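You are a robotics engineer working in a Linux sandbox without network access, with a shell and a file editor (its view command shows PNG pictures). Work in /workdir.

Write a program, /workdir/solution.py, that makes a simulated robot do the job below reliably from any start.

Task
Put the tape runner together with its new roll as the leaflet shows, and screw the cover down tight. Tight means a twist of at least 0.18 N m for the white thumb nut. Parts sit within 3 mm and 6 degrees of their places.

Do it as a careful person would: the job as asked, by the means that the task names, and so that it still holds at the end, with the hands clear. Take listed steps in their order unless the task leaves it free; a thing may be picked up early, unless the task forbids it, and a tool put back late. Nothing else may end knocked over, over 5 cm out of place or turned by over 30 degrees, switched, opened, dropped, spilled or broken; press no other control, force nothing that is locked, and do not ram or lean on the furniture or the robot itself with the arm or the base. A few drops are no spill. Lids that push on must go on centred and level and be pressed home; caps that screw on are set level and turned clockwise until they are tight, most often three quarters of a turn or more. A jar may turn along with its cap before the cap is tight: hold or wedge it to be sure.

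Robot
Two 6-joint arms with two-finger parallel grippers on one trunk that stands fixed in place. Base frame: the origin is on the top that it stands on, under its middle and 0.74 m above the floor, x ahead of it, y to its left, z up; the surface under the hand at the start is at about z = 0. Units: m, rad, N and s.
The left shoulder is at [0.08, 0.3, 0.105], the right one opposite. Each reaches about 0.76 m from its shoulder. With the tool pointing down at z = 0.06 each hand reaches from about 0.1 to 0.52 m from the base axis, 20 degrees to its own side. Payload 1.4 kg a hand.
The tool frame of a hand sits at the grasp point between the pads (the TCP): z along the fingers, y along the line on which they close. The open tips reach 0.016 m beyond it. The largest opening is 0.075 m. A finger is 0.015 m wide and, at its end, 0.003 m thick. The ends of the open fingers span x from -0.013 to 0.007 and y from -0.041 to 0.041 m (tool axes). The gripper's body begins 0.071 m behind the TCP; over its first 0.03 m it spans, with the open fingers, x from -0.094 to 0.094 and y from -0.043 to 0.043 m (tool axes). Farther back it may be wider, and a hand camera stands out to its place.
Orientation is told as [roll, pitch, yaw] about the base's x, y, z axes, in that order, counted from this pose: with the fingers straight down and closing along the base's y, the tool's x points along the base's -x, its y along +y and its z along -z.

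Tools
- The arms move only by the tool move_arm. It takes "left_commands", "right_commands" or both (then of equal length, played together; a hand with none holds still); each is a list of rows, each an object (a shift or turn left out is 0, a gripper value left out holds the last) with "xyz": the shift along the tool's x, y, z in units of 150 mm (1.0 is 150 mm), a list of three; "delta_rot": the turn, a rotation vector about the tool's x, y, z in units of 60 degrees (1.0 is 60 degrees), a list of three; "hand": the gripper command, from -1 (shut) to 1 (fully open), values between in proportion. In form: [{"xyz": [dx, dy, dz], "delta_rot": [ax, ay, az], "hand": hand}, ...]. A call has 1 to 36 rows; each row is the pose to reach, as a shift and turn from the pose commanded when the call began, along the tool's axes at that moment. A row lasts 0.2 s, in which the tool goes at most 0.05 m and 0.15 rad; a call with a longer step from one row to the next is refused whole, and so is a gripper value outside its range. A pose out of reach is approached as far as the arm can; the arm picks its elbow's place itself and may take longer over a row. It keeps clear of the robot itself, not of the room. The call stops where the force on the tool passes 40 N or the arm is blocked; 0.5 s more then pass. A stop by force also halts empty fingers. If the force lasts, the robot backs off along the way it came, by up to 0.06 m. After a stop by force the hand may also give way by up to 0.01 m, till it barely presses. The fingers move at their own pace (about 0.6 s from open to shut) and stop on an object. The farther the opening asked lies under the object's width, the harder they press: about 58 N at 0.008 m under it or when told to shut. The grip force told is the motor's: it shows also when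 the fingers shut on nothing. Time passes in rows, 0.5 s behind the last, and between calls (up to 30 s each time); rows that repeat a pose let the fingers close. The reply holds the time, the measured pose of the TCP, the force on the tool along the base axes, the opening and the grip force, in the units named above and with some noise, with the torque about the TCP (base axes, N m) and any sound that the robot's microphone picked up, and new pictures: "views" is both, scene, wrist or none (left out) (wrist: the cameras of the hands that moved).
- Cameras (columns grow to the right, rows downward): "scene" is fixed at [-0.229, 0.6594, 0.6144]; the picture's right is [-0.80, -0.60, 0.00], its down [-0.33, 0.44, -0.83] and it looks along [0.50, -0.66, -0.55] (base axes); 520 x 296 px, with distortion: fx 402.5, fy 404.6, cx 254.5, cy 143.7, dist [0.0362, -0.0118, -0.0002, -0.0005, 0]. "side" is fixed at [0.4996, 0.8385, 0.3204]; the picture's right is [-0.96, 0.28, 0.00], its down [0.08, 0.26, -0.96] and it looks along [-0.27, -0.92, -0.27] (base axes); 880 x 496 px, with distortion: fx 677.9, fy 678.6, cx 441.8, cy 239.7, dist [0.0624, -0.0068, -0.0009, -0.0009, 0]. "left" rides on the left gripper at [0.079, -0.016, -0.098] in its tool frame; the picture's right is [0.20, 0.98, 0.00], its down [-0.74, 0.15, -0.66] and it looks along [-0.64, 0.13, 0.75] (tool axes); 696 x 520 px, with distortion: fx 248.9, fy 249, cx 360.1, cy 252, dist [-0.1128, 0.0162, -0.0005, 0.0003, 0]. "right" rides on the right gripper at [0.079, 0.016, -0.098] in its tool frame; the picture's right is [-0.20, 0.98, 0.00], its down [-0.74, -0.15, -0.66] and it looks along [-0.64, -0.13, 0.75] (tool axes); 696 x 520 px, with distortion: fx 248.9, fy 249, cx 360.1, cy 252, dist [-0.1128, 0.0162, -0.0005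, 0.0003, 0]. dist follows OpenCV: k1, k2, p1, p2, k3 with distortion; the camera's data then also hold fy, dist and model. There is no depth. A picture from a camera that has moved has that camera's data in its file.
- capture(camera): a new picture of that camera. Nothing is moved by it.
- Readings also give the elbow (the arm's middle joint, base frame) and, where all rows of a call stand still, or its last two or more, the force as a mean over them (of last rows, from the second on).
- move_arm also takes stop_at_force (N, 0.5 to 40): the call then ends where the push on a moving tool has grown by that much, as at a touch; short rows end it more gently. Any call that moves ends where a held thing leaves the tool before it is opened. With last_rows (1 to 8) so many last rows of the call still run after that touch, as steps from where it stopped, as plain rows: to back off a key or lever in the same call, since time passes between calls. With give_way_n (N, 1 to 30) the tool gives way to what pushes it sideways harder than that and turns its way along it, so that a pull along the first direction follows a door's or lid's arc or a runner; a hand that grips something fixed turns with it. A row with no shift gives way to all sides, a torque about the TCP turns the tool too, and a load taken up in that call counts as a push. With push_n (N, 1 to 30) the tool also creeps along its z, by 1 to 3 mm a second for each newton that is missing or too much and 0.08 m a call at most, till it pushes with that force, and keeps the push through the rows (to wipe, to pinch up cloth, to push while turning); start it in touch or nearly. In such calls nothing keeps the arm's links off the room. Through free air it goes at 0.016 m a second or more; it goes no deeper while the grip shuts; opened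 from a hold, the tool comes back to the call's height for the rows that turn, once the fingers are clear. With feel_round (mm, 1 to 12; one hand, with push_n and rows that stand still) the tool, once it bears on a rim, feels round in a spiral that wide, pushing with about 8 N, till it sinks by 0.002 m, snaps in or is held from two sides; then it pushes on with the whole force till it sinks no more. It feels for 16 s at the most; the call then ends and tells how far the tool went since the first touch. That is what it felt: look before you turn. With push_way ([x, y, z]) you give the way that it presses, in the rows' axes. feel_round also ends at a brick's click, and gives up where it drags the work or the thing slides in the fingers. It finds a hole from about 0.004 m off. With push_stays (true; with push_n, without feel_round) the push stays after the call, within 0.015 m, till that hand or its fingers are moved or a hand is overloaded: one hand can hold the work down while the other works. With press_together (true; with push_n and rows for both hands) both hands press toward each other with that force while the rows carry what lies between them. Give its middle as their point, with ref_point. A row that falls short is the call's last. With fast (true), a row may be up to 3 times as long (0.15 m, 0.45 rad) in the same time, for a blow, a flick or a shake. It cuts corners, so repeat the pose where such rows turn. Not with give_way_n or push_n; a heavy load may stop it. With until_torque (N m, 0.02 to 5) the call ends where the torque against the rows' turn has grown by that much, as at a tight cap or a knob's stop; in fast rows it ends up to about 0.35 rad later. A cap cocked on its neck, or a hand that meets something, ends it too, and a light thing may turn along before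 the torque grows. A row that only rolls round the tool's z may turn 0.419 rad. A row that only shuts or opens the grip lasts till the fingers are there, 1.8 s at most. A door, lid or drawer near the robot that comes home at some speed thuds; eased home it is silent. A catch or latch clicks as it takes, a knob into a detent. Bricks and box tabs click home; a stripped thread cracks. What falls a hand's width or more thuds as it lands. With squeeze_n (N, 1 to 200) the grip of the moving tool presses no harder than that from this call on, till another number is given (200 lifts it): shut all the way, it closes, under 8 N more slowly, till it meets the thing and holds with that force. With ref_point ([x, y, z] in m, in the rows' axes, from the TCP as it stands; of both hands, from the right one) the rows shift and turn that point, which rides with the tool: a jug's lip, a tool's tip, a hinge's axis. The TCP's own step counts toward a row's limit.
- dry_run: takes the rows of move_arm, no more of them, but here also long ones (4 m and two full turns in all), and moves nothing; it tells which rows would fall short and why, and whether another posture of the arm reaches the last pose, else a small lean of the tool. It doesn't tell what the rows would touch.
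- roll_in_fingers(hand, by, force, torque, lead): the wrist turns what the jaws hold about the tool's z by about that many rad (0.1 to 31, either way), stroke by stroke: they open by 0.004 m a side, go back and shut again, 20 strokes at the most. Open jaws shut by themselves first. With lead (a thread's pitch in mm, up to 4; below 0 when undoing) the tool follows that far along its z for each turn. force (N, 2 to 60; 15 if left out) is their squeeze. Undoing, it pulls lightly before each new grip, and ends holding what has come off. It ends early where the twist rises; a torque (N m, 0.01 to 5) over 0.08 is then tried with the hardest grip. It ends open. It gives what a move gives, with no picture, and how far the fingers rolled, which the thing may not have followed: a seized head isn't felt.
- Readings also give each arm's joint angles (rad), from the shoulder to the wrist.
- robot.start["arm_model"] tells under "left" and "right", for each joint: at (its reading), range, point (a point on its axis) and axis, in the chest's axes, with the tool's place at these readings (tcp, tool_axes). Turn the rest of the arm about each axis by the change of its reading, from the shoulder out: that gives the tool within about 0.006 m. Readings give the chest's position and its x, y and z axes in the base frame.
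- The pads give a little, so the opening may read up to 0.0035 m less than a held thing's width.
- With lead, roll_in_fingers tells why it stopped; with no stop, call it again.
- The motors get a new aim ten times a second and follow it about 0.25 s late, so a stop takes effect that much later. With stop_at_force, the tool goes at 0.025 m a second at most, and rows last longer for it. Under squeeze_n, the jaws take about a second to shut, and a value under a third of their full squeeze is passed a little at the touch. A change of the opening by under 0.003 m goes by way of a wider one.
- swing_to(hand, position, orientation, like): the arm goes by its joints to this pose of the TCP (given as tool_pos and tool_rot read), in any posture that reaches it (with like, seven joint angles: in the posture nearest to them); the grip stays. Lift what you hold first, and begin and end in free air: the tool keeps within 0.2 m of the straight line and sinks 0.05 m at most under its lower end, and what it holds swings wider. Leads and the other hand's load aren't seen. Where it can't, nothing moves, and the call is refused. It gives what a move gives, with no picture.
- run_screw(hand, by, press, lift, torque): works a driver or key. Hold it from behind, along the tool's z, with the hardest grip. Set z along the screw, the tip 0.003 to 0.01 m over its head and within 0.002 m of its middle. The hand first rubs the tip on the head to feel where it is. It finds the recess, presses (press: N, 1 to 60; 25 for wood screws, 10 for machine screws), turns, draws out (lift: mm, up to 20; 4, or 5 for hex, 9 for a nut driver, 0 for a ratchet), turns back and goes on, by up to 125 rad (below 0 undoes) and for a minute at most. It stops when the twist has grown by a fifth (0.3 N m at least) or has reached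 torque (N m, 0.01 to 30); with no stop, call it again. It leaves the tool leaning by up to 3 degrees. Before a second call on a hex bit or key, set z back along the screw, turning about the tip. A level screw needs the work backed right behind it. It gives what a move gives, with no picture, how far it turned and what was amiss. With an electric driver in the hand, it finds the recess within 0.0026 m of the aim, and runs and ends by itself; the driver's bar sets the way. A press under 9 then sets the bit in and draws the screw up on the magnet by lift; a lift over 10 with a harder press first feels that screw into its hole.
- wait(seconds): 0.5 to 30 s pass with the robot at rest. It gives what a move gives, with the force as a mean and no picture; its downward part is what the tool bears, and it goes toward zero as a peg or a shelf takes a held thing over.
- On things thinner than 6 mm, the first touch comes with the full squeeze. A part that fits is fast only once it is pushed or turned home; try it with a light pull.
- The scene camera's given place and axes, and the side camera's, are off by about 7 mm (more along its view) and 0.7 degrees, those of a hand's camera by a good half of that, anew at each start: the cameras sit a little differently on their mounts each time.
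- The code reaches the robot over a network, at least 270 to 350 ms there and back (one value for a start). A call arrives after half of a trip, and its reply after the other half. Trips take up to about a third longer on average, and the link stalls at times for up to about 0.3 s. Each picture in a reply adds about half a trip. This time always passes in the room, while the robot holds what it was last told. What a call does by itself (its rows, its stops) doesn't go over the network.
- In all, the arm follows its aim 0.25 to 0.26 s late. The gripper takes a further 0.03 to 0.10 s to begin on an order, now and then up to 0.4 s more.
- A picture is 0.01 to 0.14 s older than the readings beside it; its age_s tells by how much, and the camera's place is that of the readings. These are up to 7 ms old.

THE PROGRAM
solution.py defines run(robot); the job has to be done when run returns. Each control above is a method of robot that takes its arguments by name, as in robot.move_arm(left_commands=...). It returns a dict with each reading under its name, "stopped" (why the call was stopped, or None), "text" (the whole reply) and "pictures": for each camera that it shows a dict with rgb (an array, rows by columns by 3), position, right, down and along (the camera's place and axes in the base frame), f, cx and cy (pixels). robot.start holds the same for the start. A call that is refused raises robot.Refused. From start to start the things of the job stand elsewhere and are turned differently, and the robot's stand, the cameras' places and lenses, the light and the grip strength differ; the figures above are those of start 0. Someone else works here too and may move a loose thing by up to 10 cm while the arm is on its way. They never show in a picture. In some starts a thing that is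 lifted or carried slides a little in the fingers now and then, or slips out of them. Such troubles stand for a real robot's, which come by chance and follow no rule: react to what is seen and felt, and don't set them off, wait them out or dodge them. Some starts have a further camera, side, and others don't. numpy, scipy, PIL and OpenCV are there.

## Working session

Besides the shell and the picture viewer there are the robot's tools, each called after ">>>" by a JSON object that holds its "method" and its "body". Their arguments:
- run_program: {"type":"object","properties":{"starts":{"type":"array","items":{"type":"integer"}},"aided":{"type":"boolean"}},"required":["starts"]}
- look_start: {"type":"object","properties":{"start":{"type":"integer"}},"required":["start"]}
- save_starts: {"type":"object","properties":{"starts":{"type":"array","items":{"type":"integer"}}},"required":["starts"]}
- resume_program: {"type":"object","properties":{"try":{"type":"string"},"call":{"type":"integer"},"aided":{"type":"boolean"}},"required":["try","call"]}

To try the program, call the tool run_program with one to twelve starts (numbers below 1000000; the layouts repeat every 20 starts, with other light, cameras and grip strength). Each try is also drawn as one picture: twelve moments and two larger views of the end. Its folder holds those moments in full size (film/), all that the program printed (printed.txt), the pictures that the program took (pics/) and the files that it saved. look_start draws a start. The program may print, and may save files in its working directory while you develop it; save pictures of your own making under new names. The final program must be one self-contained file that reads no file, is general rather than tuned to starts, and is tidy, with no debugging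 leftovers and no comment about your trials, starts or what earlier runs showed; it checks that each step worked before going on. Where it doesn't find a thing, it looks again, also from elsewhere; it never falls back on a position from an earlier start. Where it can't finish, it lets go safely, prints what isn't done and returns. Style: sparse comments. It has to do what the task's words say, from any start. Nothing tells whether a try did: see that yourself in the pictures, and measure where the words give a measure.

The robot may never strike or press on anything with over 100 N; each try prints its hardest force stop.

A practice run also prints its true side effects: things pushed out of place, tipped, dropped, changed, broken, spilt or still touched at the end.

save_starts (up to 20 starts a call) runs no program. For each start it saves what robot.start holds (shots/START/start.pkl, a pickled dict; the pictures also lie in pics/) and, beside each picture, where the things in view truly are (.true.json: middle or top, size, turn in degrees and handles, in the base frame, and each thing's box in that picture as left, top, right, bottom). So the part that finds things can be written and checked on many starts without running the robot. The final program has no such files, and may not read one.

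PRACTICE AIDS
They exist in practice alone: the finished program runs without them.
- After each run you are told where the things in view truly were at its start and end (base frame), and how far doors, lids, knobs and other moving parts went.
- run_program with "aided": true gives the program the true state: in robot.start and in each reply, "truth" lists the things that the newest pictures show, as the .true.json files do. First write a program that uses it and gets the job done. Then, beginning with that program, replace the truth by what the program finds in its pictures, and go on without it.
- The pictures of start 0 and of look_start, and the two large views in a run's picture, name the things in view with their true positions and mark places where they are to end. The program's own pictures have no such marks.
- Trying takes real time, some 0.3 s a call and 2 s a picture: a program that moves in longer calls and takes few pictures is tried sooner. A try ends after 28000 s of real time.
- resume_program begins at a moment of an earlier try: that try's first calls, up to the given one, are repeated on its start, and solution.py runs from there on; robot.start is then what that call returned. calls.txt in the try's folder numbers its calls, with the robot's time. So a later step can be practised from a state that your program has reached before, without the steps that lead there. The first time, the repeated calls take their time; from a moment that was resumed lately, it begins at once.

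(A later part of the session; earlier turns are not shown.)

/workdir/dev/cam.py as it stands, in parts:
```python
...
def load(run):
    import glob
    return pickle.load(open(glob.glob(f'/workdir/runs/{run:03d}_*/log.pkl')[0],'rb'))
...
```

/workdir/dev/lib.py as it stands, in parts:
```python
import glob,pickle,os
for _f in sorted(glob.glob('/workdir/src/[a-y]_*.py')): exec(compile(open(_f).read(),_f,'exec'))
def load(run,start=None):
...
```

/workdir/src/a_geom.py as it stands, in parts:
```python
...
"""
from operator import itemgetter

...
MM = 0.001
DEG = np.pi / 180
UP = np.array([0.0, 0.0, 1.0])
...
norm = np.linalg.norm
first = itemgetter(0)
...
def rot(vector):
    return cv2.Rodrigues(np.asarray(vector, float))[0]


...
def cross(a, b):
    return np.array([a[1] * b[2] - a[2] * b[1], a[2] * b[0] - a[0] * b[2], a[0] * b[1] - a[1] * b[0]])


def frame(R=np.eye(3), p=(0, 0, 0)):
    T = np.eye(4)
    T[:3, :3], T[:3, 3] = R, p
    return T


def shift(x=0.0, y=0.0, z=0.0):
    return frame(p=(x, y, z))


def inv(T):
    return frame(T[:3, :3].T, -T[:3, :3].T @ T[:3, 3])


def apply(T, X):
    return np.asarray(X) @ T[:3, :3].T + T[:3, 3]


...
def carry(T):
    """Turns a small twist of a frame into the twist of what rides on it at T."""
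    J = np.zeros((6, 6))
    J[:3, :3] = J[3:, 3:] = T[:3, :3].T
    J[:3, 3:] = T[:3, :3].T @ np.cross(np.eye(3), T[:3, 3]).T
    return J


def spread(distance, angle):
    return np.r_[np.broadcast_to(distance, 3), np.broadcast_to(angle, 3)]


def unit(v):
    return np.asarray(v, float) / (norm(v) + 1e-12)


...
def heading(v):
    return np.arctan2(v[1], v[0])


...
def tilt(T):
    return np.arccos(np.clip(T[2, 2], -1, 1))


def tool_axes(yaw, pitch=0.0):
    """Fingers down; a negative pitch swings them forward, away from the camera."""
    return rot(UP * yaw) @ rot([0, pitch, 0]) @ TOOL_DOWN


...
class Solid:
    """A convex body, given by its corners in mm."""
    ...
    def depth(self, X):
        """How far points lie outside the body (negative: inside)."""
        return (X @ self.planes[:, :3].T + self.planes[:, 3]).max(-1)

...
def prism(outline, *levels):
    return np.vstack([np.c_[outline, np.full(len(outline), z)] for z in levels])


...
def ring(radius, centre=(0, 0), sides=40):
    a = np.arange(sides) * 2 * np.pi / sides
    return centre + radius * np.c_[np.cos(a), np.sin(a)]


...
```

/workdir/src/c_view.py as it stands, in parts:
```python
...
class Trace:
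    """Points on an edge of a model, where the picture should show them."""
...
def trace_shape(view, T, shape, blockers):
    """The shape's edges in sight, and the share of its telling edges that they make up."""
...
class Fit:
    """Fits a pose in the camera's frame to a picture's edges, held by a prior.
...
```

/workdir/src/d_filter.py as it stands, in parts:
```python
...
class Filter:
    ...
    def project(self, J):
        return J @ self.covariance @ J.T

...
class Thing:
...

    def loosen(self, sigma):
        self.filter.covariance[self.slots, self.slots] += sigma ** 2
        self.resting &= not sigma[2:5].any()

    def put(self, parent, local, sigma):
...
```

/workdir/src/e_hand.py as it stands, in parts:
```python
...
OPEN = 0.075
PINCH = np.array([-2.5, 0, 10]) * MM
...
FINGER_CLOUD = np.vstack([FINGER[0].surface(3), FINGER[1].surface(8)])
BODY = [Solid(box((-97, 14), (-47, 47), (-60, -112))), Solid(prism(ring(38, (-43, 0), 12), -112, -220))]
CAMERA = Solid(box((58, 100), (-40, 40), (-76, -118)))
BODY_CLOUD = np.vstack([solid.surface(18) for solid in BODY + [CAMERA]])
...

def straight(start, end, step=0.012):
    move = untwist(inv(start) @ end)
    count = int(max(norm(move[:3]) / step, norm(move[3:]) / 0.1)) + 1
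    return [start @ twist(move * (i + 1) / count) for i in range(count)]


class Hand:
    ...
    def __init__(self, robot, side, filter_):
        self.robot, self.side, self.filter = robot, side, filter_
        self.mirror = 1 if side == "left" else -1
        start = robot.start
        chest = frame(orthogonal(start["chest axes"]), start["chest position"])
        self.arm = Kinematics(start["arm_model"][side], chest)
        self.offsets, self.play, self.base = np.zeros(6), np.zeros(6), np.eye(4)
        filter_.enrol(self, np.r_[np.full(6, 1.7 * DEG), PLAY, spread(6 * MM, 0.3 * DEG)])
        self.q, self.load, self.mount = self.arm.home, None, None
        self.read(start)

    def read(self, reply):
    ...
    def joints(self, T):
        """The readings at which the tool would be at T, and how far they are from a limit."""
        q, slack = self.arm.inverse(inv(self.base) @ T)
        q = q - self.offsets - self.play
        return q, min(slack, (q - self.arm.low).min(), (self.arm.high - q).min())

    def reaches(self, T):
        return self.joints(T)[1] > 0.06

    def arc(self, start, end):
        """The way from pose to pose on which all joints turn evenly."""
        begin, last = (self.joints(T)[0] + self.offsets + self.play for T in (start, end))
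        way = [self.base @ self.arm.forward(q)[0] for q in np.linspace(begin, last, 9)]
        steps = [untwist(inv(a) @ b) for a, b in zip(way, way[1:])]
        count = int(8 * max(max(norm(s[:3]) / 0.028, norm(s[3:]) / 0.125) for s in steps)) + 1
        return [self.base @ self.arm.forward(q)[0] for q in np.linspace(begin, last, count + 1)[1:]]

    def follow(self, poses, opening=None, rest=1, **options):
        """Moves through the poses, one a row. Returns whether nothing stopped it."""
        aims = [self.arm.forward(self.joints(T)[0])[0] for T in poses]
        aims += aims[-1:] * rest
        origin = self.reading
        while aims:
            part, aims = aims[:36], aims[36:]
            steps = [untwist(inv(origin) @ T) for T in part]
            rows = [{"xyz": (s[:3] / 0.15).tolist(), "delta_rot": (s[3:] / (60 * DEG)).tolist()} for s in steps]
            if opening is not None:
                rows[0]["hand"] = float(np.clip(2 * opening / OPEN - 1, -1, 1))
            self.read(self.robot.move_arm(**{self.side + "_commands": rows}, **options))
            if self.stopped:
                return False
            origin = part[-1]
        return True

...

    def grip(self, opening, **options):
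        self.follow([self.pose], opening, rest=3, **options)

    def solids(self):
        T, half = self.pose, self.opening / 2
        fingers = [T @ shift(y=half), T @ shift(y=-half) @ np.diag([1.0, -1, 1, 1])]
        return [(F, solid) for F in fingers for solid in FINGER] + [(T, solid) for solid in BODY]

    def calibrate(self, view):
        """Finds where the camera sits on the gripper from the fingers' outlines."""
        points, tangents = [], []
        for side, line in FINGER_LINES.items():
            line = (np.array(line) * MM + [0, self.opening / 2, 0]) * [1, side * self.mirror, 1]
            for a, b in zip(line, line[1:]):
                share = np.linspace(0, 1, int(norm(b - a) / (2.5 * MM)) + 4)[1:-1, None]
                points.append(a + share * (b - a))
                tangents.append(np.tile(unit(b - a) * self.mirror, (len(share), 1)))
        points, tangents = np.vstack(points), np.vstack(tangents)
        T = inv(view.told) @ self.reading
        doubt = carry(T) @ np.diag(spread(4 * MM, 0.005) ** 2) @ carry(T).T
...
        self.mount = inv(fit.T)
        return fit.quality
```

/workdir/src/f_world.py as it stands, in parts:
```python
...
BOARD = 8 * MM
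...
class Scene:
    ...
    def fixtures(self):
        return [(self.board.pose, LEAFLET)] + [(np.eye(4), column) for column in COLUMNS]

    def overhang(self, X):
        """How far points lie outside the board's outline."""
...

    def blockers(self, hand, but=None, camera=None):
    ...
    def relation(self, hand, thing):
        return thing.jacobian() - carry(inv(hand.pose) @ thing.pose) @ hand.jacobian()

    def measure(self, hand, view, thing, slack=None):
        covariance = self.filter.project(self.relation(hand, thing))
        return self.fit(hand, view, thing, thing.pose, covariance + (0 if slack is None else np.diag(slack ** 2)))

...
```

View /tmp/a.png

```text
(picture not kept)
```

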